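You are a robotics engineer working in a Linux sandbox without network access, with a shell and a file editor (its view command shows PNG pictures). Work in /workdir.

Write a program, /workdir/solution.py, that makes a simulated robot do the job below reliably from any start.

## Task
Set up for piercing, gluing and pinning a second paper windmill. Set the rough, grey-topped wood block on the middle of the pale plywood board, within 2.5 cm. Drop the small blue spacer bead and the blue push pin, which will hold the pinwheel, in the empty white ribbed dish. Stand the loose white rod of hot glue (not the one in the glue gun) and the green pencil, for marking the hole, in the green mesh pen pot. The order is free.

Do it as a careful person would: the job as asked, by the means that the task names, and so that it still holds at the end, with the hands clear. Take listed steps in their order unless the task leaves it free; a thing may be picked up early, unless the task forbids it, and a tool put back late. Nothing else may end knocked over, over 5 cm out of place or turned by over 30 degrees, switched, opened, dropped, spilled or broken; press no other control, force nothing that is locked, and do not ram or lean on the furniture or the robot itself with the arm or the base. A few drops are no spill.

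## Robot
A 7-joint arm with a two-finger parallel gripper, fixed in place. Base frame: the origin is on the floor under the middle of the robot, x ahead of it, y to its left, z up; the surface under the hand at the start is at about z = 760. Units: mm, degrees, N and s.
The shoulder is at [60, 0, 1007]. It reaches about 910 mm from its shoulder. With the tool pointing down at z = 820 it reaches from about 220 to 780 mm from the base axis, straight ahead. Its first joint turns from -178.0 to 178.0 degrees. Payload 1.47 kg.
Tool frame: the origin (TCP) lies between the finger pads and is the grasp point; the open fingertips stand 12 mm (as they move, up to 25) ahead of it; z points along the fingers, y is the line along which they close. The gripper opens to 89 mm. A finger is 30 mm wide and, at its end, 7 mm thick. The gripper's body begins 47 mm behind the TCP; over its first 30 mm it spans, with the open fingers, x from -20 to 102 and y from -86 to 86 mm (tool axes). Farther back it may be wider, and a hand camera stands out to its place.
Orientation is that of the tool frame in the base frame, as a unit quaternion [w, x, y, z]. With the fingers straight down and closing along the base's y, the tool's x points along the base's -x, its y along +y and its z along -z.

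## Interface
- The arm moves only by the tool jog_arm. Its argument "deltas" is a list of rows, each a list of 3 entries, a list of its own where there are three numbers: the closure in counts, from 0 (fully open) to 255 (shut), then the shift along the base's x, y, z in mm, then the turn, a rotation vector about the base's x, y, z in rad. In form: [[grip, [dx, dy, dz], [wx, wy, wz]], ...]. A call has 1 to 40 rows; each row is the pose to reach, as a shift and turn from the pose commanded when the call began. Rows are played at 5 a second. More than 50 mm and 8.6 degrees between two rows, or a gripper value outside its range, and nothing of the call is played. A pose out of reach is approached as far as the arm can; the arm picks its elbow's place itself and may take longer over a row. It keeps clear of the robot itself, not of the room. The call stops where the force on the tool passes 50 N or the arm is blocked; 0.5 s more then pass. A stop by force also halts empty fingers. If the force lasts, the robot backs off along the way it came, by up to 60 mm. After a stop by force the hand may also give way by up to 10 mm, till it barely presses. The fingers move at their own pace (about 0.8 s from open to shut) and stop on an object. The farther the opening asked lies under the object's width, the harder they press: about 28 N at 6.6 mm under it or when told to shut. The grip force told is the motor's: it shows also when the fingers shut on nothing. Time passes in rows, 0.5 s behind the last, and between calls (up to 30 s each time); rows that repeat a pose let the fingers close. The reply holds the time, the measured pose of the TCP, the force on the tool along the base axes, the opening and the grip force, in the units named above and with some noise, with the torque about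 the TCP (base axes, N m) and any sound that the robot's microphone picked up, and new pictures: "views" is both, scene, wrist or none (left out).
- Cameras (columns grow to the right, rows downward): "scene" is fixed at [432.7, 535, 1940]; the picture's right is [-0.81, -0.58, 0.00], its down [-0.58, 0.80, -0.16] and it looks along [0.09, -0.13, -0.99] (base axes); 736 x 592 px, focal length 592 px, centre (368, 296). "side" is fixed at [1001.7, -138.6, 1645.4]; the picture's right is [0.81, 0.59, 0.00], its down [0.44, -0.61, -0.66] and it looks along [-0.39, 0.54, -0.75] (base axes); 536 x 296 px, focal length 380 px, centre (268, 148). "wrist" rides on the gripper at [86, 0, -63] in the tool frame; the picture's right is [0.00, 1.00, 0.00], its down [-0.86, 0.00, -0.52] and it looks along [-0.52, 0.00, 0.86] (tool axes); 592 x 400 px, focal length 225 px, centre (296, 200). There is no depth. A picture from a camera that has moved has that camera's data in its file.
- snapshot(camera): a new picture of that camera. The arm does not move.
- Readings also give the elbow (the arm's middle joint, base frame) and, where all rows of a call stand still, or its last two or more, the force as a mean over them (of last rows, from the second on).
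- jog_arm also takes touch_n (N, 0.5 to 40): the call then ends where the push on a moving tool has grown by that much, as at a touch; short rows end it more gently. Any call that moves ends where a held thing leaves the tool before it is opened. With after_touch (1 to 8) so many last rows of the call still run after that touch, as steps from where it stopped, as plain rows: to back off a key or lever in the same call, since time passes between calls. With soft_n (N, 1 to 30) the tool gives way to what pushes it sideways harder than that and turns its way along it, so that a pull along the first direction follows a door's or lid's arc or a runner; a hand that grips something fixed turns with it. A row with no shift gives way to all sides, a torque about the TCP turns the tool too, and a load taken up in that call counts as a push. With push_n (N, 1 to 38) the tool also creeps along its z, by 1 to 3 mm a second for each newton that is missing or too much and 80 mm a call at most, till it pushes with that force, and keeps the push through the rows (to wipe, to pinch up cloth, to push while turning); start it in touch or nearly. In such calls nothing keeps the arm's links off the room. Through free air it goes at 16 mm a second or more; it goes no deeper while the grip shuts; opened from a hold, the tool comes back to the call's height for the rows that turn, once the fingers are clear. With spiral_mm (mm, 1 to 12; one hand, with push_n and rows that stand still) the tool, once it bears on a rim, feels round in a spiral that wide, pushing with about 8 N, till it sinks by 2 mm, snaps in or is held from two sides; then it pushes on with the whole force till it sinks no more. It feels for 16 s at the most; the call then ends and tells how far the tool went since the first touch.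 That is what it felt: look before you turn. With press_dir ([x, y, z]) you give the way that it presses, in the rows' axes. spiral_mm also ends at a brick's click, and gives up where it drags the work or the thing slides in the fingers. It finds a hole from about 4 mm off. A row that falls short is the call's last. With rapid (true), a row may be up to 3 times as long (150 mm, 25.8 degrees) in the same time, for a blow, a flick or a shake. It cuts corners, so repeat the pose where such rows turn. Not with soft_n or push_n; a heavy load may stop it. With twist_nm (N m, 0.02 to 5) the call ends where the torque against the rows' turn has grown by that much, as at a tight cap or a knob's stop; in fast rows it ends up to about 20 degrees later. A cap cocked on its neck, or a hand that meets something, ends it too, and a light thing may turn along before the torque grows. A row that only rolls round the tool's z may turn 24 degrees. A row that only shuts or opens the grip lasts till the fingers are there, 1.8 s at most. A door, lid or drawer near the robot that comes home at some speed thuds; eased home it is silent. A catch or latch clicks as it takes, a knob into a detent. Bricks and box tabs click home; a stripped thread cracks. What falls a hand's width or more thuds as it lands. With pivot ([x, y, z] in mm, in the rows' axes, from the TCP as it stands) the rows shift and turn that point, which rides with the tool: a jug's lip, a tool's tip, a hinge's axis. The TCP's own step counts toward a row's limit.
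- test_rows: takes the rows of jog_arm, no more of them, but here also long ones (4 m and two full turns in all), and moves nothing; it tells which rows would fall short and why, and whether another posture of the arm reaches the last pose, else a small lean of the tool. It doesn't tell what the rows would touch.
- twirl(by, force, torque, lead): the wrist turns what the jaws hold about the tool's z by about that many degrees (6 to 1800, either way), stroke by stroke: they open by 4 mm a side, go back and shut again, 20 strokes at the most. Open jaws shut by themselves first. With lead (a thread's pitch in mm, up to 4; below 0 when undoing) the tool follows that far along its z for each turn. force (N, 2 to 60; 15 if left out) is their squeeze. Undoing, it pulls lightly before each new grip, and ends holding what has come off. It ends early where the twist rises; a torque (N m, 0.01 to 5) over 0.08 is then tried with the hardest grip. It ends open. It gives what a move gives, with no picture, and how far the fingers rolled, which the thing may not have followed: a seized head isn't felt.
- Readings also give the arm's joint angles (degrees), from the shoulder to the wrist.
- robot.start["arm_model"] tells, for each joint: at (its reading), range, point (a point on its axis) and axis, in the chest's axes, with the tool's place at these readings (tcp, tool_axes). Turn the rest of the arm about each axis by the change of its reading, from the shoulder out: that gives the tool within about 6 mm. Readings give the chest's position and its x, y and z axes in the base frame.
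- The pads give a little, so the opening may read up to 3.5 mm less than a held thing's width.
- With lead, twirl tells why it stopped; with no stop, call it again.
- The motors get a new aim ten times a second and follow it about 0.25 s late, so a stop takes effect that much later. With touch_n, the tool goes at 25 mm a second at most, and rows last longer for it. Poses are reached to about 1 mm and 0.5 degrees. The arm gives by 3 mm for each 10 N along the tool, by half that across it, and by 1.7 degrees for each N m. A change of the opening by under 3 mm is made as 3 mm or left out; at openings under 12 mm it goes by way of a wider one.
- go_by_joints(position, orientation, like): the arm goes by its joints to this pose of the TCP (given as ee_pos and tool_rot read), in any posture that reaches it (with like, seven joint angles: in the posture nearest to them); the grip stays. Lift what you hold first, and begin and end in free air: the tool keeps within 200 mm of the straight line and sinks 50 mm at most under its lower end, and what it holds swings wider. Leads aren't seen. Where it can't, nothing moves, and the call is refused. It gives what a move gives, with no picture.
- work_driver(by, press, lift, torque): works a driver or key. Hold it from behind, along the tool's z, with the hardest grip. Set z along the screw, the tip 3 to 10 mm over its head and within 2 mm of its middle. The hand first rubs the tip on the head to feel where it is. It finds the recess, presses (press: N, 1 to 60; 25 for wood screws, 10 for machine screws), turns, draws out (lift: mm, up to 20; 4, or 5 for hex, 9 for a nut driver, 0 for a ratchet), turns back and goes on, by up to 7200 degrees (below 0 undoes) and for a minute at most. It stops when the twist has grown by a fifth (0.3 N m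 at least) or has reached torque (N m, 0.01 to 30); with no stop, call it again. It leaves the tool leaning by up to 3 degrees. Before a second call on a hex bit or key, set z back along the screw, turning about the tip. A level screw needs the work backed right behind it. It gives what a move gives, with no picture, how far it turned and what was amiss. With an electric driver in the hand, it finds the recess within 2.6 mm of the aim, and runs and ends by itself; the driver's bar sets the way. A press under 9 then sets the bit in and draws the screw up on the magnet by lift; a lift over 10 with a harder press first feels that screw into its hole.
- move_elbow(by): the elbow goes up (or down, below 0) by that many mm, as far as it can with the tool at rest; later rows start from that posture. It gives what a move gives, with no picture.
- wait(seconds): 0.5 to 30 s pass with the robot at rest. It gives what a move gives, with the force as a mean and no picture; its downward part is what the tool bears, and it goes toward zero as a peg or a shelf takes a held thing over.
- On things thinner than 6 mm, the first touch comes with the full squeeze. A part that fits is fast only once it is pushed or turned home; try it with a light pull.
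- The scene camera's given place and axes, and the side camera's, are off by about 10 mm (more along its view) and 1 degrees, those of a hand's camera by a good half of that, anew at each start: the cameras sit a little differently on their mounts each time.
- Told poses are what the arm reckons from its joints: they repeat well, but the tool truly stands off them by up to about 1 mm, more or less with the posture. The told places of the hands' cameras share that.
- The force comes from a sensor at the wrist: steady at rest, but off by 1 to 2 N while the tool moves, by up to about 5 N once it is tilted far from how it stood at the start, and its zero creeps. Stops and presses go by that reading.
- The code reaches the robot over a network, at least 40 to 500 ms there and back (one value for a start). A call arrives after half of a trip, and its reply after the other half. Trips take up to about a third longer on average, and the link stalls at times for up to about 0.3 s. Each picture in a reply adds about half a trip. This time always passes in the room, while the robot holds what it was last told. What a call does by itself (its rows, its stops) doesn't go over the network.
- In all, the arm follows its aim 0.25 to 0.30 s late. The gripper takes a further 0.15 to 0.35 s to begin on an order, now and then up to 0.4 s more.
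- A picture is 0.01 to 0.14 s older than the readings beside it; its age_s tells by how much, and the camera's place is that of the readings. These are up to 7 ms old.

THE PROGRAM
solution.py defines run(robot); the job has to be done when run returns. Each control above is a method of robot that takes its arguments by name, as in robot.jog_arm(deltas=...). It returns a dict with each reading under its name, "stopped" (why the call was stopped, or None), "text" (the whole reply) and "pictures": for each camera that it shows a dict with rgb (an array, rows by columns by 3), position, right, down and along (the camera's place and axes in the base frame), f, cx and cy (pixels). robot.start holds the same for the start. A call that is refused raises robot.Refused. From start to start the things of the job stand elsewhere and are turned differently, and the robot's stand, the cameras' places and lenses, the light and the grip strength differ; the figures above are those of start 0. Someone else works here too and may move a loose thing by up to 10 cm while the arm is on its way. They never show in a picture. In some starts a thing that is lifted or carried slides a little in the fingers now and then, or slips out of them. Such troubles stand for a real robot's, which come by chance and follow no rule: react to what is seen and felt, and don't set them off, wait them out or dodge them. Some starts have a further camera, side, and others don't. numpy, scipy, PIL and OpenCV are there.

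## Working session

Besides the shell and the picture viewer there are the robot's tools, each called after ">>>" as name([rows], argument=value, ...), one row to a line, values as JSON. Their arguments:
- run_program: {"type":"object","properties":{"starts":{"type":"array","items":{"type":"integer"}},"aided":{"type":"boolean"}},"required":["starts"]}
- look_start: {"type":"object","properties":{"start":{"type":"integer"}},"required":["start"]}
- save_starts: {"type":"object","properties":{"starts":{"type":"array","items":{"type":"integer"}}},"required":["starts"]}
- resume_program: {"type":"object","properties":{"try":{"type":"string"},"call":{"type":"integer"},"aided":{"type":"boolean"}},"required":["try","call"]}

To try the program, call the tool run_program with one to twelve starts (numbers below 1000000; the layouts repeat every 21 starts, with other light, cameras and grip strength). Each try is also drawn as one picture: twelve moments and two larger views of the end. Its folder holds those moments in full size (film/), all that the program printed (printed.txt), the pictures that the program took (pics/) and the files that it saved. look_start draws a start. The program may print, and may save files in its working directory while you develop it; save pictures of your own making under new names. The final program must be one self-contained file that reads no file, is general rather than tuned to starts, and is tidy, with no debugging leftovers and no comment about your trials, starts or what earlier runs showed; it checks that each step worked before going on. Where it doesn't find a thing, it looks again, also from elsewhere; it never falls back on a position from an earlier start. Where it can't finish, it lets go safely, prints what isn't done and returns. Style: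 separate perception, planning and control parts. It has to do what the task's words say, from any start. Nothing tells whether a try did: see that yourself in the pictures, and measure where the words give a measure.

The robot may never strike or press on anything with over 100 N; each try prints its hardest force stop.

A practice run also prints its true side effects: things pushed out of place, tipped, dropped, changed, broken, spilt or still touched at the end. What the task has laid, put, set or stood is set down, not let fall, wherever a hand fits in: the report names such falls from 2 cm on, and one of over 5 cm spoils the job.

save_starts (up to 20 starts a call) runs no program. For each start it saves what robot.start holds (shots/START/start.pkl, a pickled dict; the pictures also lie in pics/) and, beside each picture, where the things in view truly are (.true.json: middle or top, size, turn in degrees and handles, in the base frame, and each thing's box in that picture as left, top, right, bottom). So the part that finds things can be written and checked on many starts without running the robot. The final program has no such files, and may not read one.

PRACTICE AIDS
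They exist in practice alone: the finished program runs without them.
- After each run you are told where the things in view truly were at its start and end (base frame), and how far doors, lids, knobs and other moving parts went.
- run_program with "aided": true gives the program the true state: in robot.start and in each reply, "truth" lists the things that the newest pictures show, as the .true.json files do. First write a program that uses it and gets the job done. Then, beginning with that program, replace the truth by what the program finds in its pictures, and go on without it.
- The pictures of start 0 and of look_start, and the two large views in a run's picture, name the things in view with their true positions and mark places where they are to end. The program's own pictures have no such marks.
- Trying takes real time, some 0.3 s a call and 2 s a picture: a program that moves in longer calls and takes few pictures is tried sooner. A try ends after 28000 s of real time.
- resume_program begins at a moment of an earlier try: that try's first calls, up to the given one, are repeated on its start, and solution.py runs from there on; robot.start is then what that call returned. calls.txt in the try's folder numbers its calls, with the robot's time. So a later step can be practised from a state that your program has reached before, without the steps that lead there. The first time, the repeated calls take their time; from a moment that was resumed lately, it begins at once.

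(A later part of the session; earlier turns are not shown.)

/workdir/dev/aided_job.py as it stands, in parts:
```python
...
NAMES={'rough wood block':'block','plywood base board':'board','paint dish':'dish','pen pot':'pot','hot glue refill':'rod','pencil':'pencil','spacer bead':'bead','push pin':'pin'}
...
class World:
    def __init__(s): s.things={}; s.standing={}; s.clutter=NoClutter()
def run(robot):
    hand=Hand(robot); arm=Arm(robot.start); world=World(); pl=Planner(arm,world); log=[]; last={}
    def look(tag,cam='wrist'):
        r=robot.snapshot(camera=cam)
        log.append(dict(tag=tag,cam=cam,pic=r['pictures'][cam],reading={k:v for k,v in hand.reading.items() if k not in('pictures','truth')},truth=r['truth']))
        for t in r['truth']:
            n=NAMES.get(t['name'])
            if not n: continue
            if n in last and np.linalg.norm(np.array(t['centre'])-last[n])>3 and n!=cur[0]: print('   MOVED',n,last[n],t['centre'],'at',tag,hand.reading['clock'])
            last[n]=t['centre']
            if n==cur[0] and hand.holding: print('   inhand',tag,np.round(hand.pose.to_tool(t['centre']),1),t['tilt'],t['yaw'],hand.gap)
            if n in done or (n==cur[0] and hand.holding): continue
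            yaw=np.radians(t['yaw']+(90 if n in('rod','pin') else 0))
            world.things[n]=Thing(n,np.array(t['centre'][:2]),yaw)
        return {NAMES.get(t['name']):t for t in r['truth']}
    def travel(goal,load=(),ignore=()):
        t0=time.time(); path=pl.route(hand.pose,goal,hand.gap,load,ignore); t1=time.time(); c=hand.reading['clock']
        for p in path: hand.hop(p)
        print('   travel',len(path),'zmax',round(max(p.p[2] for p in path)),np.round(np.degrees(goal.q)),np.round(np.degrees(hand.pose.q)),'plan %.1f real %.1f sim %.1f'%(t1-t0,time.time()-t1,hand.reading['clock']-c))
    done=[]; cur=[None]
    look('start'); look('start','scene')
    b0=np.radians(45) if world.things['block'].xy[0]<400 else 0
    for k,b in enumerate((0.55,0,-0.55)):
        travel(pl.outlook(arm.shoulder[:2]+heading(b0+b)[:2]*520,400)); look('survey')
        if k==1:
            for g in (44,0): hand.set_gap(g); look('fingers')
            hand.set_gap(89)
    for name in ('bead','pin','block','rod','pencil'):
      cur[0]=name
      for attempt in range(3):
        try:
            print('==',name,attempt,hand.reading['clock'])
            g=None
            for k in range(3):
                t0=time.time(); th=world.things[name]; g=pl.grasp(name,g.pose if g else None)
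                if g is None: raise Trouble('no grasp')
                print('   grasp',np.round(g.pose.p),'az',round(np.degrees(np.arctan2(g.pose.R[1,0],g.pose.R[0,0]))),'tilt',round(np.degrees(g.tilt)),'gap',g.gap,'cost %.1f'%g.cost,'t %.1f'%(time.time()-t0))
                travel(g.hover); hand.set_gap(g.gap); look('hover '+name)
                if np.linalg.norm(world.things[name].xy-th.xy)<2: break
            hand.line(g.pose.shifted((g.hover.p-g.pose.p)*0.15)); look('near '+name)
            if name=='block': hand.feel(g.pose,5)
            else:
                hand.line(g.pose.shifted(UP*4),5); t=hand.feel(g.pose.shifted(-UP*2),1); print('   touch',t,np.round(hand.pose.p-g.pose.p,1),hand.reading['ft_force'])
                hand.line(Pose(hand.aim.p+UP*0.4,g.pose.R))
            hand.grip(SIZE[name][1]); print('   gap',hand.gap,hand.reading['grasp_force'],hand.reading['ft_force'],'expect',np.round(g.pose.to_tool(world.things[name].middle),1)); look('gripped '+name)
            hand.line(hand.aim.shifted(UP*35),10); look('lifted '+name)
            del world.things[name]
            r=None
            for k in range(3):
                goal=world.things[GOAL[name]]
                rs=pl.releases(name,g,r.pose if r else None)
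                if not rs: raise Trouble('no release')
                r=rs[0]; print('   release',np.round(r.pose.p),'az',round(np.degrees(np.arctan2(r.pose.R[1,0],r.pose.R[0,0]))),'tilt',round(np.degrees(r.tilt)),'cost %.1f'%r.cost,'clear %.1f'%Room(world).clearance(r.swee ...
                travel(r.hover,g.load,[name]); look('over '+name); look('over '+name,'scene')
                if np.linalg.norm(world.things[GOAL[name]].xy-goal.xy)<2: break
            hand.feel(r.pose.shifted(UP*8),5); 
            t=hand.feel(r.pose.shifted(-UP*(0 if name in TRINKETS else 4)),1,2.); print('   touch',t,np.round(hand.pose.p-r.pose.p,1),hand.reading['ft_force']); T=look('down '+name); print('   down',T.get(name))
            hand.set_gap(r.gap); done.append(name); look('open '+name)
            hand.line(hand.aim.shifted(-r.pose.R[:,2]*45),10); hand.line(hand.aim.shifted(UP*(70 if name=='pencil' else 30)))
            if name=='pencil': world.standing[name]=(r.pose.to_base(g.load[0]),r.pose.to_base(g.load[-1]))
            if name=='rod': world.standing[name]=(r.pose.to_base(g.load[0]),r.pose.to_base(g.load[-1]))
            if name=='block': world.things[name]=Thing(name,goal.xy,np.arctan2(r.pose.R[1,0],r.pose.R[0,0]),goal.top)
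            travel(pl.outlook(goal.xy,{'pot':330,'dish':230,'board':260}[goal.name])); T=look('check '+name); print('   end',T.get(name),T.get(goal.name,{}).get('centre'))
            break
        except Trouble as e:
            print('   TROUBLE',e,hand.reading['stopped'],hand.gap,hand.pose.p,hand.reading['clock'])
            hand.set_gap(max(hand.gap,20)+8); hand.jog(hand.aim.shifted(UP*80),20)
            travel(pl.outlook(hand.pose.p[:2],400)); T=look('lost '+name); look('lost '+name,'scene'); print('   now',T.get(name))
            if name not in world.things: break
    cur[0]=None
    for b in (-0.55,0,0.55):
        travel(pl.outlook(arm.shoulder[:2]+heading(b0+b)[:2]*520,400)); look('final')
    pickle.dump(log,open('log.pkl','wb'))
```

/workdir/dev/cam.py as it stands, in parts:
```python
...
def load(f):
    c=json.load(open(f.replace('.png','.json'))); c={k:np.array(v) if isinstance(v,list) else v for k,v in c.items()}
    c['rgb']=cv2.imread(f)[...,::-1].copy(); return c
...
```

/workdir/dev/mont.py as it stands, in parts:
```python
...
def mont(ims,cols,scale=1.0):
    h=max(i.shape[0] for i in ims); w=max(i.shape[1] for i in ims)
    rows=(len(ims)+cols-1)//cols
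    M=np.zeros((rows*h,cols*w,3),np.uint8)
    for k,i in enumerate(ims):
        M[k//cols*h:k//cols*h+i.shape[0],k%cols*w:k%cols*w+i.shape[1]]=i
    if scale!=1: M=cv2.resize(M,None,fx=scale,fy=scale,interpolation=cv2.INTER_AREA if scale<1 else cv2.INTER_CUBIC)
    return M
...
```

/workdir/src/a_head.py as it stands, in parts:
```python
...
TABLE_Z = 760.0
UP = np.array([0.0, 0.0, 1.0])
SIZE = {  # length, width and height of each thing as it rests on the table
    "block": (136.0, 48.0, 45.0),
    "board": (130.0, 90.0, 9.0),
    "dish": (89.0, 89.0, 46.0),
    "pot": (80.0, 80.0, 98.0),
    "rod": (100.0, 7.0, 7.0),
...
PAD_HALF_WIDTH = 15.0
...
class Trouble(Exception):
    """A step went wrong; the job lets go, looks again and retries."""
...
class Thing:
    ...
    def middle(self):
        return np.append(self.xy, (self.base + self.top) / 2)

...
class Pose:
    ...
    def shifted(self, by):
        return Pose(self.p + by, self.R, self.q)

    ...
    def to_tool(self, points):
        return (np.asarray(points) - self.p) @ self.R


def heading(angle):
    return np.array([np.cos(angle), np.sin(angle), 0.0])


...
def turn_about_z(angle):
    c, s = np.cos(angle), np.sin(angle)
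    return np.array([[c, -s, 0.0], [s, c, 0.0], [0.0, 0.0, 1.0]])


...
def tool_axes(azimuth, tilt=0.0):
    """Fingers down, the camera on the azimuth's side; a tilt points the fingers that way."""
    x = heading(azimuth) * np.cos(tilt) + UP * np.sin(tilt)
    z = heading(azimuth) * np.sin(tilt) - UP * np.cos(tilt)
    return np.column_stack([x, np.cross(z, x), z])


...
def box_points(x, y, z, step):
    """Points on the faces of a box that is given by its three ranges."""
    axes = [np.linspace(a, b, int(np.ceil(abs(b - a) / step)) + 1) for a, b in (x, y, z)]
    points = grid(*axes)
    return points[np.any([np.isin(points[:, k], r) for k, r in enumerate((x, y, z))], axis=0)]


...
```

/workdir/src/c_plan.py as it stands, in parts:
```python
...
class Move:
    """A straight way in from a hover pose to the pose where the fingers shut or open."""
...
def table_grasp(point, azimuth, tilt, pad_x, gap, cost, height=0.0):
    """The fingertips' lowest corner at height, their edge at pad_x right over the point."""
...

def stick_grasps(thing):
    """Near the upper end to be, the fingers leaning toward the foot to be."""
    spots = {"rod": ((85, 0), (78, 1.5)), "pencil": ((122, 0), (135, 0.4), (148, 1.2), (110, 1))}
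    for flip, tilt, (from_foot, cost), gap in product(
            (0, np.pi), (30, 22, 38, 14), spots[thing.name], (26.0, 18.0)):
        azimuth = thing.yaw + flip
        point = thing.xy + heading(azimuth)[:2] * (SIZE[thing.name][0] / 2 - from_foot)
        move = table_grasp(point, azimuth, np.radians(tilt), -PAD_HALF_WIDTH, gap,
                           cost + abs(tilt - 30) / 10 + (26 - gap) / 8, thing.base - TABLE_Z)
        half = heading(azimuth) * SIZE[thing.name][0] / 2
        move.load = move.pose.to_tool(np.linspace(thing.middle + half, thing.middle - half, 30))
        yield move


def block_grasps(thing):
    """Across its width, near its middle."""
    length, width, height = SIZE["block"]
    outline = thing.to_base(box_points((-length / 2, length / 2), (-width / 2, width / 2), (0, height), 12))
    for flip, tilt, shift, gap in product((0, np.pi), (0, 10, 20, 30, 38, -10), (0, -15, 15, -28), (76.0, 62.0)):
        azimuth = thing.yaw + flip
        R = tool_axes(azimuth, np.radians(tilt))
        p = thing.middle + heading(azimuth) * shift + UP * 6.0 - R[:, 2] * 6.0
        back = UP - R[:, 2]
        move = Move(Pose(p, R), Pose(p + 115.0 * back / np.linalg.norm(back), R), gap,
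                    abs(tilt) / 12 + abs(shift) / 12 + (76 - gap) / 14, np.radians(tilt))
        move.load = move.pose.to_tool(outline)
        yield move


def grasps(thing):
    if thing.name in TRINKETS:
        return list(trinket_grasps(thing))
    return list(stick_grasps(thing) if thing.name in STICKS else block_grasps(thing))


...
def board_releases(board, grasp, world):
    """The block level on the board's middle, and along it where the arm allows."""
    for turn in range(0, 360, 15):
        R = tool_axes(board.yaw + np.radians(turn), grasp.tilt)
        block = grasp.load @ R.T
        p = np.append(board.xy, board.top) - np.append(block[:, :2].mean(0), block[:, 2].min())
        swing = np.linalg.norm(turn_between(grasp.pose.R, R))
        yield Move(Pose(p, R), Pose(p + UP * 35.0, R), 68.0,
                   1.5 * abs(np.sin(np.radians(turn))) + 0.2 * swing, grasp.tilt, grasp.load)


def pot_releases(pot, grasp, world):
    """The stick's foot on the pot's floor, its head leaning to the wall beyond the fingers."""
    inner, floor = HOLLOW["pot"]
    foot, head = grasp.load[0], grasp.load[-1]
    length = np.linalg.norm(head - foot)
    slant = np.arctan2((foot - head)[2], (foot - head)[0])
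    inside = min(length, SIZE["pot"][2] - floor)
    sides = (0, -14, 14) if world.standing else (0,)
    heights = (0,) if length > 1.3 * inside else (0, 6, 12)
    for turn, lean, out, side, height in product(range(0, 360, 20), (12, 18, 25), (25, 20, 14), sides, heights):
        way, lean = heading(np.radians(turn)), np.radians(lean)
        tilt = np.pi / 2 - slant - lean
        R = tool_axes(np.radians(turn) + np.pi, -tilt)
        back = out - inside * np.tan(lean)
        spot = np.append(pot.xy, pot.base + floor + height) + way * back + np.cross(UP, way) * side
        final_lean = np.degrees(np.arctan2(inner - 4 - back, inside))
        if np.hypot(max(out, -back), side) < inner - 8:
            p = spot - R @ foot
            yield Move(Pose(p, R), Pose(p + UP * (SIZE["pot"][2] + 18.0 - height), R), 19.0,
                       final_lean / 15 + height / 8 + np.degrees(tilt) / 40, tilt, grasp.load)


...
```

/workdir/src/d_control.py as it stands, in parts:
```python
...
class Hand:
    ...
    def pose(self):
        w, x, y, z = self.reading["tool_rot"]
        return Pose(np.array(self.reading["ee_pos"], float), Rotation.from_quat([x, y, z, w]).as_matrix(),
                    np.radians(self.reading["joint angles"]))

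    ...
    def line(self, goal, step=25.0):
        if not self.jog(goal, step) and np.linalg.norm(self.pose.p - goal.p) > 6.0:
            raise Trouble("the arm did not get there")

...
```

```bash
cd /workdir; cut -c1-210 $(ls -d runs/*|tail -1)/printed.txt
```

```text
   travel 4 zmax 1135 [ 77. -22.   0. 135.  -0.  36.   0.] [ 74. -22.   2. 135.   1.  36.  -1.] plan 0.0 real 4.1 sim 6.6
   travel 2 zmax 1062 [ 45. -22.   0. 135.  -0.  36.   0.] [ 44. -22.   1. 135.   0.  36.  -0.] plan 0.0 real 2.0 sim 3.6
   travel 2 zmax 1062 [ 13. -22.   0. 135.  -0.  36.   0.] [ 13. -21.  -0. 135.   0.  36.  -0.] plan 0.0 real 1.5 sim 2.4
== bead 0 19.7
   grasp [344. 492. 785.] az 65 tilt 0 gap 30.0 cost 0.1 t 0.4
   travel 3 zmax 1002 [ 60.  24.  -0. 101.   0.  56.  -5.] [ 60.  24.  -0. 101.  -0.  56.  -5.] plan 0.0 real 2.5 sim 5.1
   touch True [0.1 0.2 0.2] [0.1, -0.3, 0.7]
   gap 12.0 28.4 [0.3, 0.0, 1.0] expect [ 0.   0.  21.8]
   inhand gripped bead [-0.5  0.1 22.3] 0 -32.0 12.0
   inhand lifted bead [-0.3  0.4 22.3] 0 -32.0 12.0
   release [565. 472. 804.] az 60 tilt 0 cost 0.1 clear 9.0
   travel 4 zmax 870 [ 43.  54.  -0.  57.   0.  70. -17.] [ 44.  54.  -1.  56.   1.  70. -18.] plan 0.1 real 4.4 sim 5.2
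   inhand over bead [-0.2 -0.2 22. ] 0 -37.0 12.0
   MOVED pin [430.0, 331.0, 764.0] [652.0, 838.0, 764.0] at over bead 42.0
   inhand over bead [-0.2 -0.2 22. ] 0 -37.0 12.0
   touch False [0.1 0.2 0.1] [0.1, -0.2, 0.1]
   inhand down bead [-0.2  0.1 22.1] 0 -37.0 12.0
   down {'name': 'spacer bead', 'centre': [565.0, 472.0, 782.0], 'size': [12.0, 12.0, 6.0], 'yaw': -37.0, 'tilt': 0, 'foot_top_z': [779.0, 785.0]}
   travel 2 zmax 892 [ 43.  23.   0. 113.  -0.  13.   0.] [ 44.  23.  -1. 113.   1.  13.  -1.] plan 0.0 real 1.7 sim 3.1
   MOVED pin [652.0, 838.0, 764.0] [430.0, 331.0, 764.0] at check bead 54.3
   MOVED pin [430.0, 331.0, 764.0] [652.0, 838.0, 764.0] at check bead 54.3
   end {'name': 'spacer bead', 'centre': [565.0, 472.0, 771.0], 'size': [12.0, 12.0, 6.0], 'yaw': -57.0, 'tilt': 0, 'foot_top_z': [768.0, 774.0]} [565.0, 472.0, 783.0]
== pin 0 54.3
   TROUBLE no grasp None 20.7 [534.6 443.4 891.4] 54.3
   travel 1 zmax 1062 [ 43.   4.   0. 109.  -0.  36.   0.] [ 43.   4.  -0. 109.   0.  36.  -0.] plan 0.0 real 0.6 sim 1.1
   now {'name': 'push pin', 'centre': [430.0, 331.0, 764.0], 'size': [9.0, 9.0, 24.0], 'yaw': -45.0, 'tilt': 93, 'foot_top_z': [758.0, 771.0]}
== pin 1 58.8
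   grasp [430. 331. 785.] az 45 tilt 0 gap 30.0 cost 0.1 t 0.5
   travel 1 zmax 880 [ 42.  11.  -0. 119.   0.  50.  -3.] [ 41.  11.   0. 119.  -0.  50.  -3.] plan 0.0 real 0.9 sim 2.1
   touch True [0.2 0.1 0.1] [0.0, -0.2, 0.7]
   gap 8.5 28.0 [0.1, -0.5, 0.1] expect [ 0.   0.  20.3]
   inhand gripped pin [-0.5  0.1 20.9] 94 -47.0 8.5
   inhand lifted pin [ 0.4  0.4 20.4] 94 -47.0 8.5
   release [565. 472. 804.] az 40 tilt 0 cost 0.1 clear 9.0
   travel 4 zmax 870 [43. 54. -0. 57.  0. 70.  3.] [42. 53.  2. 57. -1. 69.  4.] plan 0.1 real 4.6 sim 5.6
   inhand over pin [ 0.4 -0.2 21.1] 94 -52.0 8.5
   inhand over pin [ 302.1 -224.6   82.1] 93 -25.0 8.5
   inhand over pin [ 0.4 -0.2 20.1] 94 -52.0 8.5
   inhand over pin [ 302.1 -224.6   82.1] 93 -25.0 8.5
   touch False [ 0.2 -0.1  0.4] [0.0, -0.3, 0.2]
   inhand down pin [-0.1 -0.2 20.4] 94 -52.0 8.5
   inhand down pin [ 301.7 -224.7   41.4] 93 -25.0 8.5
   down {'name': 'push pin', 'centre': [652.0, 838.0, 764.0], 'size': [9.0, 9.0, 24.0], 'yaw': -25.0, 'tilt': 93, 'foot_top_z': [758.0, 771.0]}
   travel 2 zmax 892 [ 43.  23.   0. 113.  -0.  13.   0.] [ 41.  23.   2. 113.  -3.  13.   2.] plan 0.0 real 1.5 sim 3.1
   end {'name': 'push pin', 'centre': [652.0, 838.0, 764.0], 'size': [9.0, 9.0, 24.0], 'yaw': -25.0, 'tilt': 93, 'foot_top_z': [758.0, 771.0]} [565.0, 472.0, 783.0]
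== block 0 89.0
   grasp [253. 465. 794.] az 135 tilt 10 gap 76.0 cost 1.5 t 0.7
   travel 2 zmax 909 [ 63.   7.  -0. 119.  12.  51. -80.] [ 62.   7.   1. 120.  12.  51. -80.] plan 0.0 real 2.0 sim 4.1
   gap 48.1 27.8 [0.1, -0.3, 0.2] expect [-1.   0.  11.9]
   inhand gripped block [-0.7 -0.4 12.3] 0 -45.0 48.1
   inhand lifted block [-0.8  0.5 11.2] 0 -45.0 48.1
   release [417. 624. 803.] az 93 tilt 10 cost 0.3 clear 12.9
   travel 2 zmax 838 [ 59.  53.   0.  62.   7.  57. -38.] [ 58.  53.   1.  62.   5.  58. -37.] plan 0.0 real 2.8 sim 3.2
   inhand over block [-0.2 -0.3 12. ] 0 -87.0 48.1
   inhand over block [-1.4 -0.4 12.9] 0 -87.0 48.1
   touch True [ 0.4  0.2 -0.2] [-0.2, 0.2, -0.8]
   inhand down block [-0.4  0.6 12.3] 0 -87.0 48.1
   down {'name': 'rough wood block', 'centre': [418.0, 626.0, 791.0], 'size': [136.0, 48.0, 45.0], 'yaw': -87.0, 'tilt': 0, 'foot_top_z': [769.0, 814.0]}
   travel 1 zmax 922 [ 60.  25.   0. 104.  -0.  20.   0.] [ 60.  25.  -0. 104.  -1.  20.   0.] plan 0.0 real 0.9 sim 1.7
   MOVED pin [652.0, 838.0, 764.0] [574.0, 459.0, 773.0] at check block 117.8
   MOVED pin [574.0, 459.0, 773.0] [652.0, 838.0, 764.0] at check block 117.8
   end {'name': 'rough wood block', 'centre': [417.0, 625.0, 791.0], 'size': [136.0, 48.0, 45.0], 'yaw': -87.0, 'tilt': 0, 'foot_top_z': [769.0, 814.0]} [417.0, 625.0, 764.0]
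== rod 0 117.8
   grasp [429. 471. 789.] az 45 tilt 30 gap 26.0 cost 5.6 t 1.4
   travel 1 zmax 881 [ 54.  13.  -3. 129. -17.   9.  23.] [ 54.  13.  -3. 130. -18.   8.  23.] plan 0.0 real 1.4 sim 3.0
   MOVED pin [652.0, 838.0, 764.0] [574.0, 459.0, 773.0] at hover rod 122.5
   MOVED pin [574.0, 459.0, 773.0] [652.0, 838.0, 764.0] at near rod 125.0
   touch True [ 0.5  0.3 -0.1] [-0.2, -0.2, 0.4]
   gap 6.9 27.5 [0.0, -0.4, 0.1] expect [17.1 -0.  39.4]
   MOVED pin [652.0, 838.0, 764.0] [574.0, 459.0, 773.0] at gripped rod 131.8
   inhand gripped rod [16.8 -0.3 38.5] 90 -45.0 6.9
   MOVED pin [574.0, 459.0, 773.0] [652.0, 838.0, 764.0] at gripped rod 131.8
   MOVED pin [652.0, 838.0, 764.0] [574.0, 459.0, 773.0] at lifted rod 133.5
   inhand lifted rod [17.   0.1 38.9] 89 -45.0 6.9
   MOVED pin [574.0, 459.0, 773.0] [652.0, 838.0, 764.0] at lifted rod 133.5
   release [617. 126. 863.] az -40 tilt 35 cost 5.1 clear 6.0
   travel 5 zmax 973 [  2.  46.   0.  52.  24. 108.  44.] [  3.  46.  -2.  52.  25. 108.  44.] plan 0.1 real 8.0 sim 9.1
   inhand over rod [16.   0.1 39. ] 25 -136.0 6.9
   inhand over rod [16.   0.1 39. ] 25 -136.0 6.9
   touch False [ 0.2  0.5 -4.1] [0.1, 0.2, -0.1]
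   inhand down rod [16.1  0.1 39.1] 25 -136.0 6.9
   down {'name': 'hot glue refill', 'centre': [610.0, 132.0, 818.0], 'size': [7.0, 7.0, 100.0], 'yaw': -136.0, 'tilt': 25, 'foot_top_z': [771.0, 865.0]}
   travel 3 zmax 992 [ 13.  -8.   0. 134.  -0.  23.   0.] [ 11.  -8.   3. 134.   0.  22.   0.] plan 0.0 real 2.8 sim 4.5
   end {'name': 'hot glue refill', 'centre': [601.0, 132.0, 811.0], 'size': [7.0, 7.0, 100.0], 'yaw': -136.0, 'tilt': 25, 'foot_top_z': [764.0, 858.0]} [612.0, 130.0, 809.0]
== pencil 0 160.6
   grasp [632. 231. 789.] az -39 tilt 30 gap 26.0 cost 3.6 t 2.6
   travel 3 zmax 955 [ 32.  25.   1. 103. -39.  49.  97.] [ 33.  26.  -1. 102. -39.  49.  96.] plan 0.0 real 3.8 sim 6.8
   touch True [-0. -0. -0.] [-0.4, -0.7, 0.7]
   TROUBLE the fingers closed to 0.0 mm, not on 8 mm None 0.0 [632.3 230.5 789. ] 176.4
   travel 3 zmax 1062 [ 22.  -3.   0. 117.  -0.  35.   0.] [ 17.  -3.   5. 117.   0.  35.  -0.] plan 0.0 real 3.1 sim 4.5
   MOVED pin [652.0, 838.0, 764.0] [574.0, 459.0, 773.0] at lost pencil 184.2
   now {'name': 'pencil', 'centre': [706.0, 122.0, 764.0], 'size': [172.0, 8.0, 8.0], 'yaw': 140.0, 'tilt': 0, 'foot_top_z': [760.0, 768.0]}
== pencil 1 184.2
   TROUBLE no grasp None 28.1 [ 594.9  214.5 1061.8] 184.2
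   travel 1 zmax 1062 [ 22. -10.   0. 125.  -0.  35.   0.] [ 22. -11.   0. 125.   0.  34.  -0.] plan 0.0 real 0.9 sim 1.3
   now {'name': 'pencil', 'centre': [706.0, 122.0, 764.0], 'size': [172.0, 8.0, 8.0], 'yaw': 140.0, 'tilt': 0, 'foot_top_z': [760.0, 768.0]}
== pencil 2 189.1
   TROUBLE no grasp None 36.1 [ 556.   198.3 1061.7] 189.1
   travel 1 zmax 1062 [ 22. -19.   0. 132.  -0.  35.   0.] [ 21. -19.   1. 132.   0.  35.  -0.] plan 0.0 real 0.8 sim 1.4
   now {'name': 'pencil', 'centre': [706.0, 122.0, 764.0], 'size': [172.0, 8.0, 8.0], 'yaw': 140.0, 'tilt': 0, 'foot_top_z': [760.0, 768.0]}
   travel 1 zmax 1062 [ 13. -22.   0. 135.  -0.  36.   0.] [ 14. -22.  -0. 135.   0.  36.  -0.] plan 0.0 real 1.4 sim 2.4
   travel 2 zmax 1062 [ 45. -22.   0. 135.  -0.  36.   0.] [ 44. -22.   1. 135.   0.  36.   0.] plan 0.0 real 2.7 sim 3.4
   travel 2 zmax 1062 [ 77. -22.   0. 135.  -0.  36.   0.] [ 75. -22.   2. 135.   1.  36.  -1.] plan 0.0 real 1.9 sim 2.6
```

```bash
cd /workdir; cat > dev/showlog.py <<'E'
import pickle,sys,re,cv2,numpy as np
sys.path.insert(0,'dev'); from mont import mont
L=pickle.load(open(sys.argv[1]+'/log.pkl','rb')); ims=[]
for k,e in enumerate(L):
    if re.search(sys.argv[2],f"#{k} {e['tag']} {e['cam']}"):
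        i=e['pic']['rgb'][...,::-1].copy(); cv2.putText(i,f"{k} {e['tag']}",(3,18),0,0.7,(0,255,255),2); ims.append(i)
cv2.imwrite('view/a.png',mont(ims,int(sys.argv[3]),float(sys.argv[4])))
E
python3 dev/showlog.py runs/005_start0 '(survey|over bead|near pin|check pin|hover block|over block|check block|hover rod|lifted rod|over rod|down rod|check rod|hover pencil|near pencil).*wrist' 4 0.8
```

```text
(no output)
```

View /workdir/view/a.png

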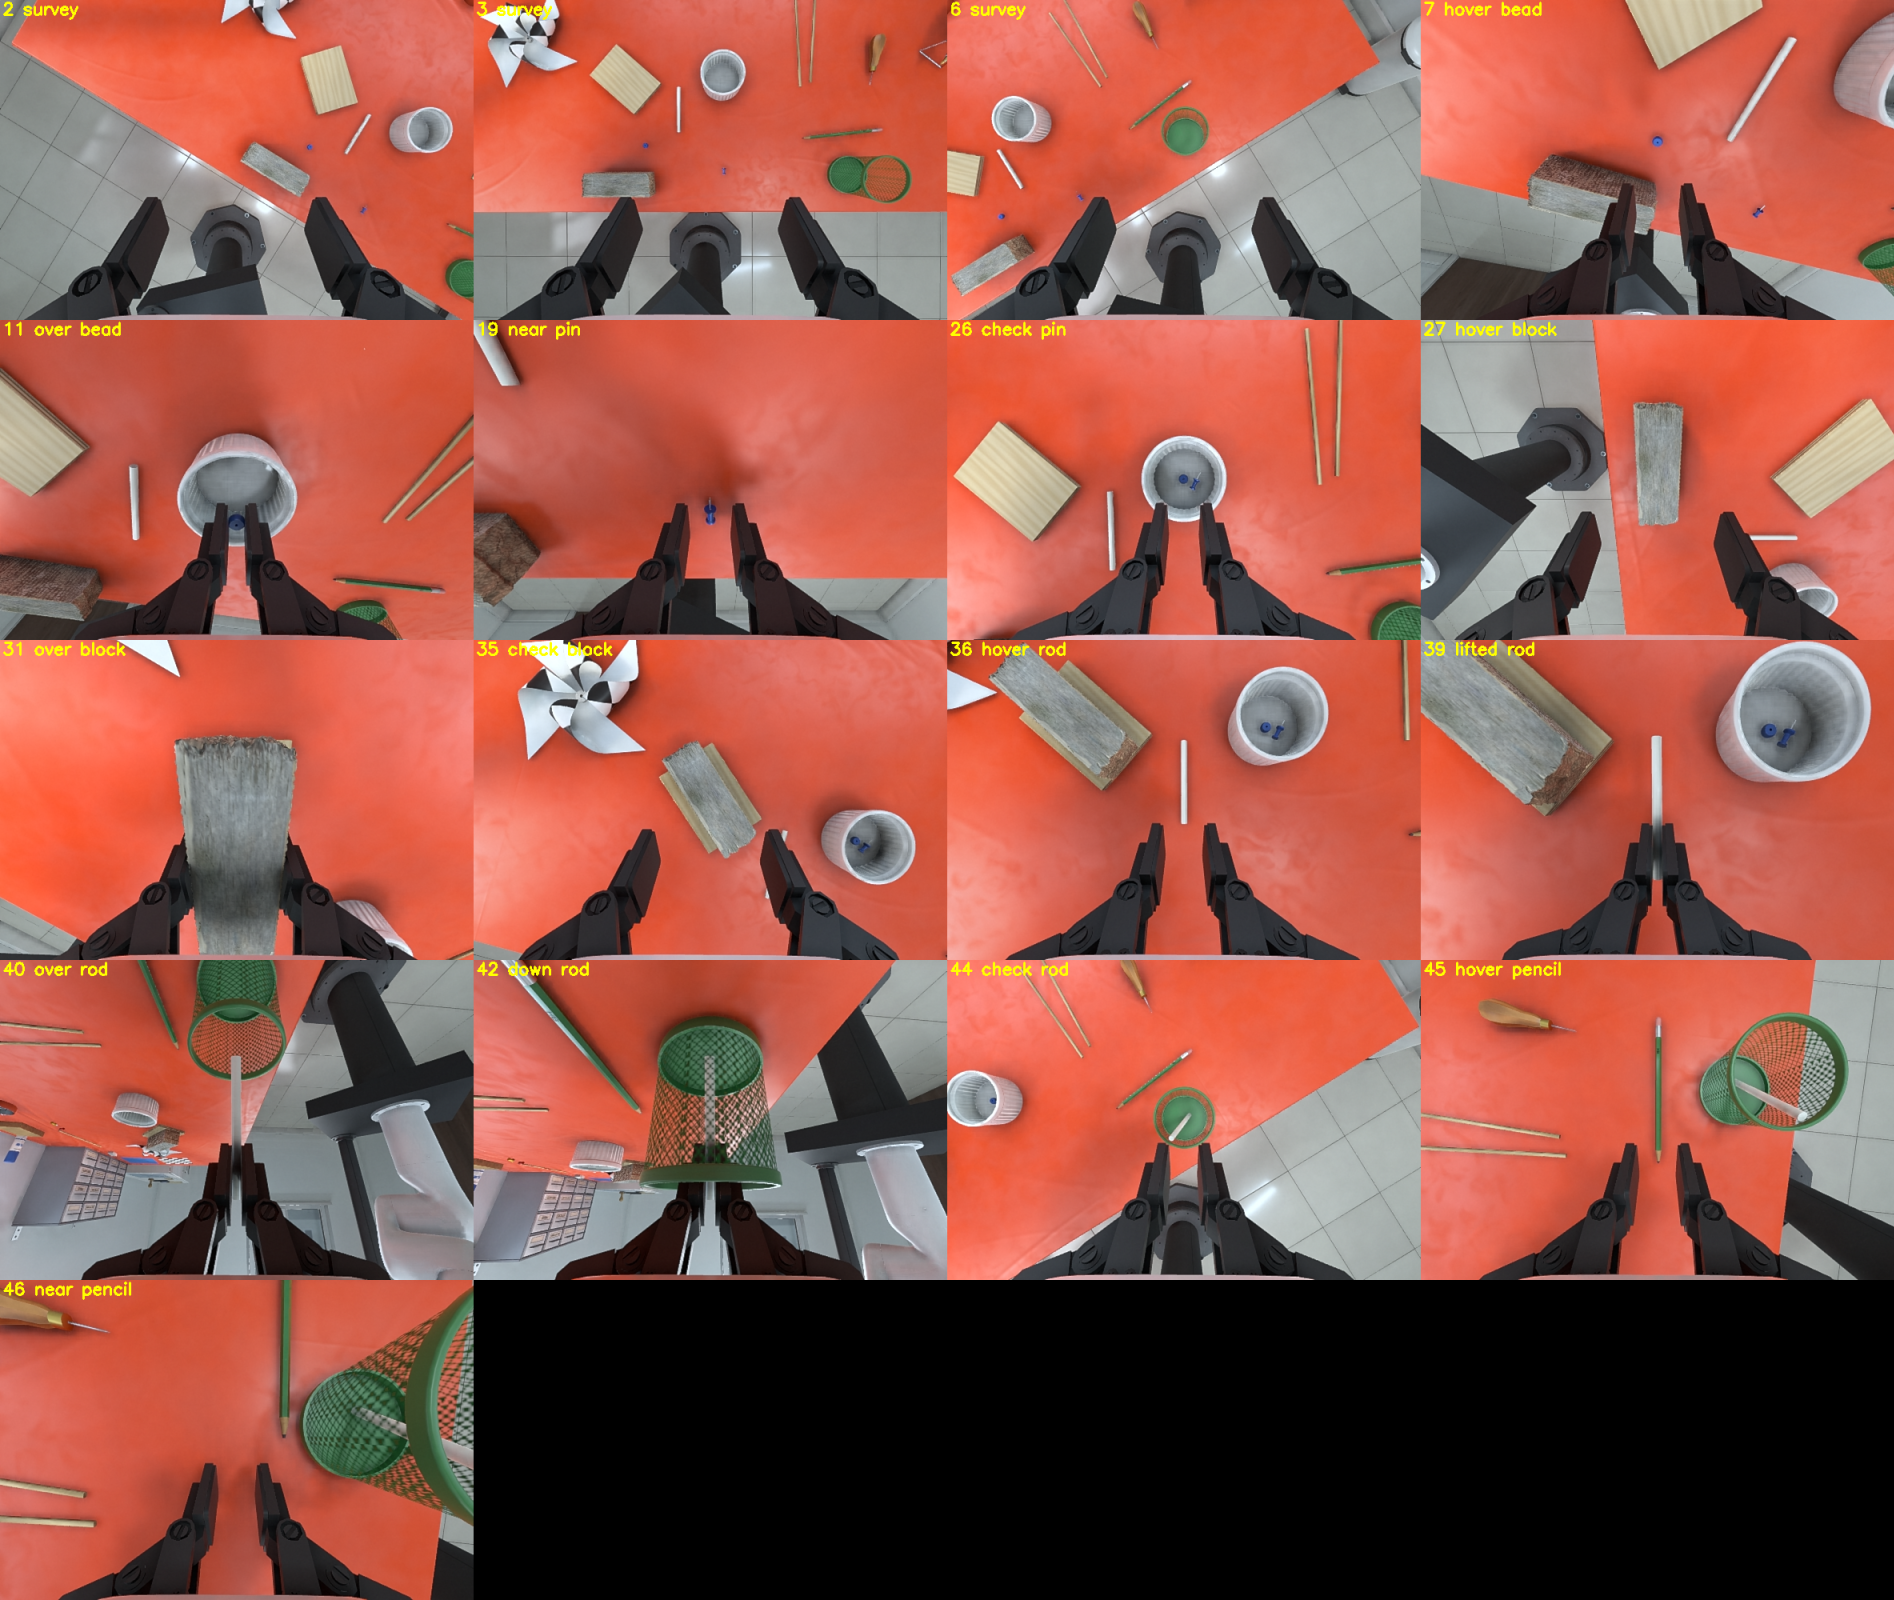

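```bash
cd /workdir; python3 - <<'E'
s=open('src/c_plan.py').read()
a=s.index('def stick_grasps'); b=s.index('def grasps(')
s=s[:a]+'''def stick_grasps(thing):
    """Best near the upper end to be, with the fingers leaning toward the foot to be."""
    spots = {"rod": ((85, 0), (78, 1.5), (50, 3), (15, 3)),
             "pencil": ((122, 0), (135, 0.4), (150, 1.2), (110, 1), (86, 3), (50, 3), (22, 3.5))}
    half = SIZE[thing.name][0] / 2
    for flip, tilt, (from_foot, cost), (gap, skew) in product(
            (0, np.pi), (30, 22, 38, 14, 0), spots[thing.name], ((26.0, 0), (18.0, 0), (36.0, 28), (36.0, -28))):
        point = thing.xy + heading(thing.yaw + flip)[:2] * (half - from_foot)
        azimuth = thing.yaw + flip + np.radians(skew)
        move = table_grasp(point, azimuth, np.radians(tilt), -PAD_HALF_WIDTH if tilt else 0.0, gap,
                           cost + abs(tilt - 30) / 10 + abs(26 - gap) / 8 + abs(skew) / 5, thing.base - TABLE_Z)
        spine = np.outer(np.linspace(from_foot, from_foot - 2 * half, 30), heading(azimuth))
        move.load = move.pose.to_tool(np.append(point, thing.middle[2]) + spine)
        yield move


def block_grasps(thing):
    """Across its width, near its middle; leaning sideways only where nothing else reaches."""
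    length, width, height = SIZE["block"]
    outline = box_points((-length / 2, length / 2), (-width / 2, width / 2), (-height / 2, height / 2), 12)
    for flip, tilt, shift, (gap, lean) in product(
            (0, np.pi), (0, 10, 20, 30, 38, -10), (0, -15, 15, -30),
            ((76.0, 0), (60.0, 0), (80.0, 14), (80.0, -14))):
        azimuth = thing.yaw + flip
        upright = tool_axes(azimuth, np.radians(tilt))
        R = Rotation.from_rotvec(heading(azimuth) * np.radians(lean)).as_matrix() @ upright
        grip = heading(azimuth) * shift + UP * 6.0 - upright[:, 2] * 6.0
        p, back = thing.middle + grip + UP * abs(lean) / 3, UP - R[:, 2]
        yield Move(Pose(p, R), Pose(p + 115.0 * back / np.linalg.norm(back), R), gap,
                   abs(tilt) / 10 + abs(shift) / 12 + abs(76 - gap) / 14 + abs(lean) / 2, np.radians(tilt),
                   (outline @ turn_about_z(azimuth).T - grip) @ upright)


'''+s[b:]
s=s.replace("1.5 * abs(np.sin(np.radians(turn))) + 0.2 * swing","0.8 * abs(np.sin(np.radians(turn))) + 0.1 * swing")
s=s.replace("""        if np.hypot(max(out, -back), side) < inner - 8:
            p = spot - R @ foot
""","""        p = spot - R @ foot
        if np.hypot(max(out, -back), side) < inner - 8 and p[2] > pot.top - 10:
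""")
open('src/c_plan.py','w').write(s)
s=open('dev/aided_job.py').read()
s=s.replace("def run(robot):\n","def run(robot):\n    F=open('dbg.txt','w',buffering=1)\n    def print(*a): F.write(' '.join(map(str,a))+'\\n')\n")
s=s.replace("            if not n: continue\n","            if not n or (n=='pin' and t['centre'][0]*.7+t['centre'][1]*.7*(1 if b0 else 0)>(900 if b0 else 600)): continue\n")
s=s.replace(">3 and n!=cur[0]:",">3 and not(n==cur[0] and (hand.holding or n in done)):")
s=s.replace("    look('start'); look('start','scene')\n    b0=np.radians(45) if world.things['block'].xy[0]<400 else 0\n","    b0=np.radians(45) if [t for t in robot.start['truth'] if t['name']=='rough wood block'][0]['yaw']!=-90 else 0\n    look('start'); look('start','scene')\n")
s=s.replace("hand.line(g.pose.shifted((g.hover.p-g.pose.p)*0.15)); look('near '+name)","th=world.things[name]; hand.line(g.pose.shifted((g.hover.p-g.pose.p)*(0.4 if name=='block' else 0.15))); look('near '+name)\n            if np.linalg.norm(world.things[name].xy-th.xy)>3: raise Trouble('moved')")
s=s.replace("return {NAMES.get(t['name']):t for t in r['truth']}","return {NAMES.get(t['name']):{k:t[k] for k in('centre','yaw','tilt','foot_top_z')} for t in r['truth'][::-1]}")
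s=s.replace("            if name not in world.things: break\n","            if name not in world.things: break\n        except Exception as e:\n            import traceback; print(traceback.format_exc()); break\n")
s=s.replace("    for b in (-0.55,0,0.55):","    for b in (-0.4,0.4):")
s=s.replace("look('gripped '+name)","").replace("look('open '+name)","")
open('dev/aided_job.py','w').write(s)
E
cat src/a_head.py src/c_plan.py src/d_control.py dev/aided_job.py > solution.py; python3 -c "import solution"
```

```text
(no output)
```

>>> run_program(starts=[2,3,5,6,8,13], aided=true)

```text
start 2: the program ran to its end; ended at 111 s after 89 calls; force stops 0; side effects: none; picture: runs/006_start2/film.png
truly, at the start (base frame, mm): rough wood block middle [140.0, 675.0, 782.0], turned -45.0 degrees; plywood base board middle [499.0, 648.0, 764.0], turned -166.0 degrees; paint dish middle [585.0, 301.0, 783.0], turned 41.0 degrees; hot glue refill middle [523.0, 495.0, 763.0], turned -45.0 degrees; pen pot middle [759.0, 64.0, 809.0], turned 12.0 degrees; wooden windmill stand middle [1026.0, 719.0, 782.0], turned 41.0 degrees; pencil middle [596.0, 478.0, 764.0], turned 61.0 degrees
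truly, at the end (base frame, mm): rough wood block middle [140.0, 675.0, 782.0], turned -45.0 degrees; plywood base board middle [499.0, 648.0, 764.0], turned -166.0 degrees; spacer bead middle [579.0, 294.0, 771.0], turned 63.0 degrees; paint dish middle [585.0, 301.0, 783.0], turned 41.0 degrees; push pin middle [603.0, 309.0, 773.0], turned -70.0 degrees; hot glue refill middle [523.0, 495.0, 763.0], turned -45.0 degrees; pen pot middle [759.0, 64.0, 809.0], turned 12.0 degrees; wooden windmill stand middle [1026.0, 719.0, 782.0], turned 41.0 degrees; pencil middle [596.0, 478.0, 764.0], turned 61.0 degrees
truly, parts that move: chequered pinwheel hub turns from 0 (shut) to 360 (open) degrees: 0 at the start, 0 to 0 on the way, 0 at the end

start 3: the program ran to its end; ended at 152 s after 115 calls; force stops 0; side effects: none; picture: runs/006_start3/film.png
truly, at the start (base frame, mm): rough wood block middle [213.0, 765.0, 782.0], turned -45.0 degrees; plywood base board middle [338.0, 606.0, 764.0], turned -125.0 degrees; paint dish middle [498.0, 296.0, 783.0], turned -33.0 degrees; hot glue refill middle [417.0, 530.0, 763.0], turned -45.0 degrees; pen pot middle [595.0, 171.0, 809.0], turned -6.0 degrees; wooden windmill stand middle [912.0, 743.0, 782.0], turned -45.0 degrees; pencil middle [302.0, 396.0, 764.0], turned 14.0 degrees
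truly, at the end (base frame, mm): rough wood block middle [213.0, 765.0, 782.0], turned -45.0 degrees; plywood base board middle [338.0, 606.0, 764.0], turned -125.0 degrees; spacer bead middle [498.0, 296.0, 771.0], turned 22.0 degrees; paint dish middle [498.0, 296.0, 783.0], turned -33.0 degrees; push pin middle [495.0, 295.0, 778.0], turned -59.0 degrees; hot glue refill middle [417.0, 530.0, 763.0], turned -45.0 degrees; pen pot middle [595.0, 171.0, 809.0], turned -6.0 degrees; wooden windmill stand middle [912.0, 743.0, 782.0], turned -45.0 degrees; pencil middle [594.0, 155.0, 835.0], turned 78.0 degrees
truly, parts that move: chequered pinwheel hub turns from 0 (shut) to 360 (open) degrees: 0 at the start, 0 to 0 on the way, 0 at the end

start 5: the program ran to its end; ended at 97 s after 79 calls; force stops 0; side effects: pencil is still touched; picture: runs/006_start5/film.png
truly, at the start (base frame, mm): rough wood block middle [157.0, 552.0, 782.0], turned -45.0 degrees; plywood base board middle [273.0, 438.0, 764.0], turned -58.0 degrees; spacer bead middle [376.0, 525.0, 763.0], turned 100.0 degrees; paint dish middle [495.0, 211.0, 783.0], turned 124.0 degrees; push pin middle [466.0, 296.0, 764.0], turned -45.0 degrees; hot glue refill middle [488.0, 460.0, 763.0], turned -45.0 degrees; pen pot middle [716.0, 141.0, 809.0], turned 61.0 degrees; wooden windmill stand middle [983.0, 672.0, 782.0], turned -45.0 degrees; pencil middle [723.0, 480.0, 764.0], turned -157.0 degrees
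truly, at the end (base frame, mm): rough wood block middle [157.0, 552.0, 782.0], turned -45.0 degrees; plywood base board middle [273.0, 438.0, 764.0], turned -58.0 degrees; spacer bead middle [376.0, 525.0, 763.0], turned 100.0 degrees; paint dish middle [495.0, 211.0, 783.0], turned 124.0 degrees; hot glue refill middle [488.0, 460.0, 763.0], turned -45.0 degrees; pen pot middle [716.0, 141.0, 809.0], turned 61.0 degrees; wooden windmill stand middle [983.0, 672.0, 782.0], turned -45.0 degrees; pencil middle [255.0, 477.0, 1038.0], turned -112.0 degrees
truly, parts that move: chequered pinwheel hub turns from 0 (shut) to 360 (open) degrees: 0 at the start, 0 to 0 on the way, 0 at the end; glue gun trigger slides from 0 (shut) to 12 (open) mm: -0 at the start, -0 to -0 on the way, -0 at the end; glue gun switch slides from 0 (shut) to 8 (open) mm: 0 at the start, 0 to 0 on the way, 0 at the end

start 6: the program ran to its end; ended at 78 s after 66 calls; force stops 0; side effects: none; picture: runs/006_start6/film.png
truly, at the start (base frame, mm): rough wood block middle [135.0, 552.0, 782.0], turned -45.0 degrees; plywood base board middle [293.0, 542.0, 764.0], turned 144.0 degrees; paint dish middle [423.0, 191.0, 783.0], turned -23.0 degrees; push pin middle [395.0, 296.0, 764.0], turned -45.0 degrees; hot glue refill middle [417.0, 460.0, 763.0], turned -45.0 degrees; pen pot middle [700.0, 26.0, 809.0], turned 126.0 degrees; wooden windmill stand middle [924.0, 707.0, 782.0], turned -134.0 degrees; pencil middle [616.0, 428.0, 764.0], turned -93.0 degrees
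truly, at the end (base frame, mm): rough wood block middle [135.0, 552.0, 782.0], turned -45.0 degrees; plywood base board middle [293.0, 542.0, 764.0], turned 144.0 degrees; spacer bead middle [207.0, 429.0, 763.0], turned -178.0 degrees; paint dish middle [423.0, 191.0, 783.0], turned -23.0 degrees; push pin middle [450.0, 188.0, 773.0], turned 135.0 degrees; hot glue refill middle [417.0, 460.0, 763.0], turned -45.0 degrees; pen pot middle [700.0, 26.0, 809.0], turned 126.0 degrees; wooden windmill stand middle [924.0, 707.0, 782.0], turned -134.0 degrees; pencil middle [616.0, 428.0, 764.0], turned -93.0 degrees

start 8: the program ran to its end; ended at 80 s after 66 calls; force stops 0; side effects: none; picture: runs/006_start8/film.png
truly, at the start (base frame, mm): rough wood block middle [413.0, 531.0, 782.0], turned -90.0 degrees; plywood base board middle [538.0, 179.0, 764.0], turned 159.0 degrees; paint dish middle [508.0, -112.0, 783.0], turned -134.0 degrees; hot glue refill middle [620.0, 80.0, 763.0], turned -90.0 degrees; pen pot middle [576.0, -355.0, 809.0], turned 162.0 degrees; wooden windmill stand middle [1120.0, -120.0, 782.0], turned -90.0 degrees; pencil middle [760.0, 5.0, 764.0], turned 172.0 degrees
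truly, at the end (base frame, mm): rough wood block middle [413.0, 531.0, 782.0], turned -90.0 degrees; plywood base board middle [538.0, 179.0, 764.0], turned 159.0 degrees; spacer bead middle [428.0, 198.0, 763.0], turned -44.0 degrees; paint dish middle [508.0, -112.0, 783.0], turned -134.0 degrees; push pin middle [526.0, -119.0, 773.0], turned -112.0 degrees; hot glue refill middle [620.0, 80.0, 763.0], turned -90.0 degrees; pen pot middle [576.0, -355.0, 809.0], turned 162.0 degrees; wooden windmill stand middle [1120.0, -120.0, 782.0], turned -90.0 degrees; pencil middle [760.0, 5.0, 764.0], turned 172.0 degrees
truly, parts that move: chequered pinwheel hub turns from 0 (shut) to 360 (open) degrees: 0 at the start, 0 to 0 on the way, 0 at the end

start 13: the program ran to its end; ended at 117 s after 90 calls; force stops 0; side effects: none; picture: runs/006_start13/film.png
truly, at the start (base frame, mm): rough wood block middle [287.0, 435.0, 782.0], turned -45.0 degrees; plywood base board middle [365.0, 610.0, 764.0], turned -126.0 degrees; paint dish middle [436.0, 195.0, 783.0], turned 41.0 degrees; hot glue refill middle [417.0, 460.0, 763.0], turned -45.0 degrees; pen pot middle [548.0, 82.0, 809.0], turned -53.0 degrees; wooden windmill stand middle [943.0, 723.0, 782.0], turned -144.0 degrees; pencil middle [602.0, 132.0, 764.0], turned 130.0 degrees
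truly, at the end (base frame, mm): rough wood block middle [287.0, 435.0, 782.0], turned -45.0 degrees; plywood base board middle [365.0, 610.0, 764.0], turned -126.0 degrees; spacer bead middle [435.0, 195.0, 771.0], turned 3.0 degrees; paint dish middle [436.0, 195.0, 783.0], turned 41.0 degrees; push pin middle [424.0, 190.0, 780.0], turned -140.0 degrees; hot glue refill middle [417.0, 460.0, 763.0], turned -45.0 degrees; pen pot middle [548.0, 82.0, 809.0], turned -53.0 degrees; wooden windmill stand middle [943.0, 723.0, 782.0], turned -144.0 degrees; pencil middle [602.0, 132.0, 764.0], turned 130.0 degrees
truly, parts that move: glue gun trigger slides from 0 (shut) to 12 (open) mm: -0 at the start, -0 to -0 on the way, -0 at the end
```

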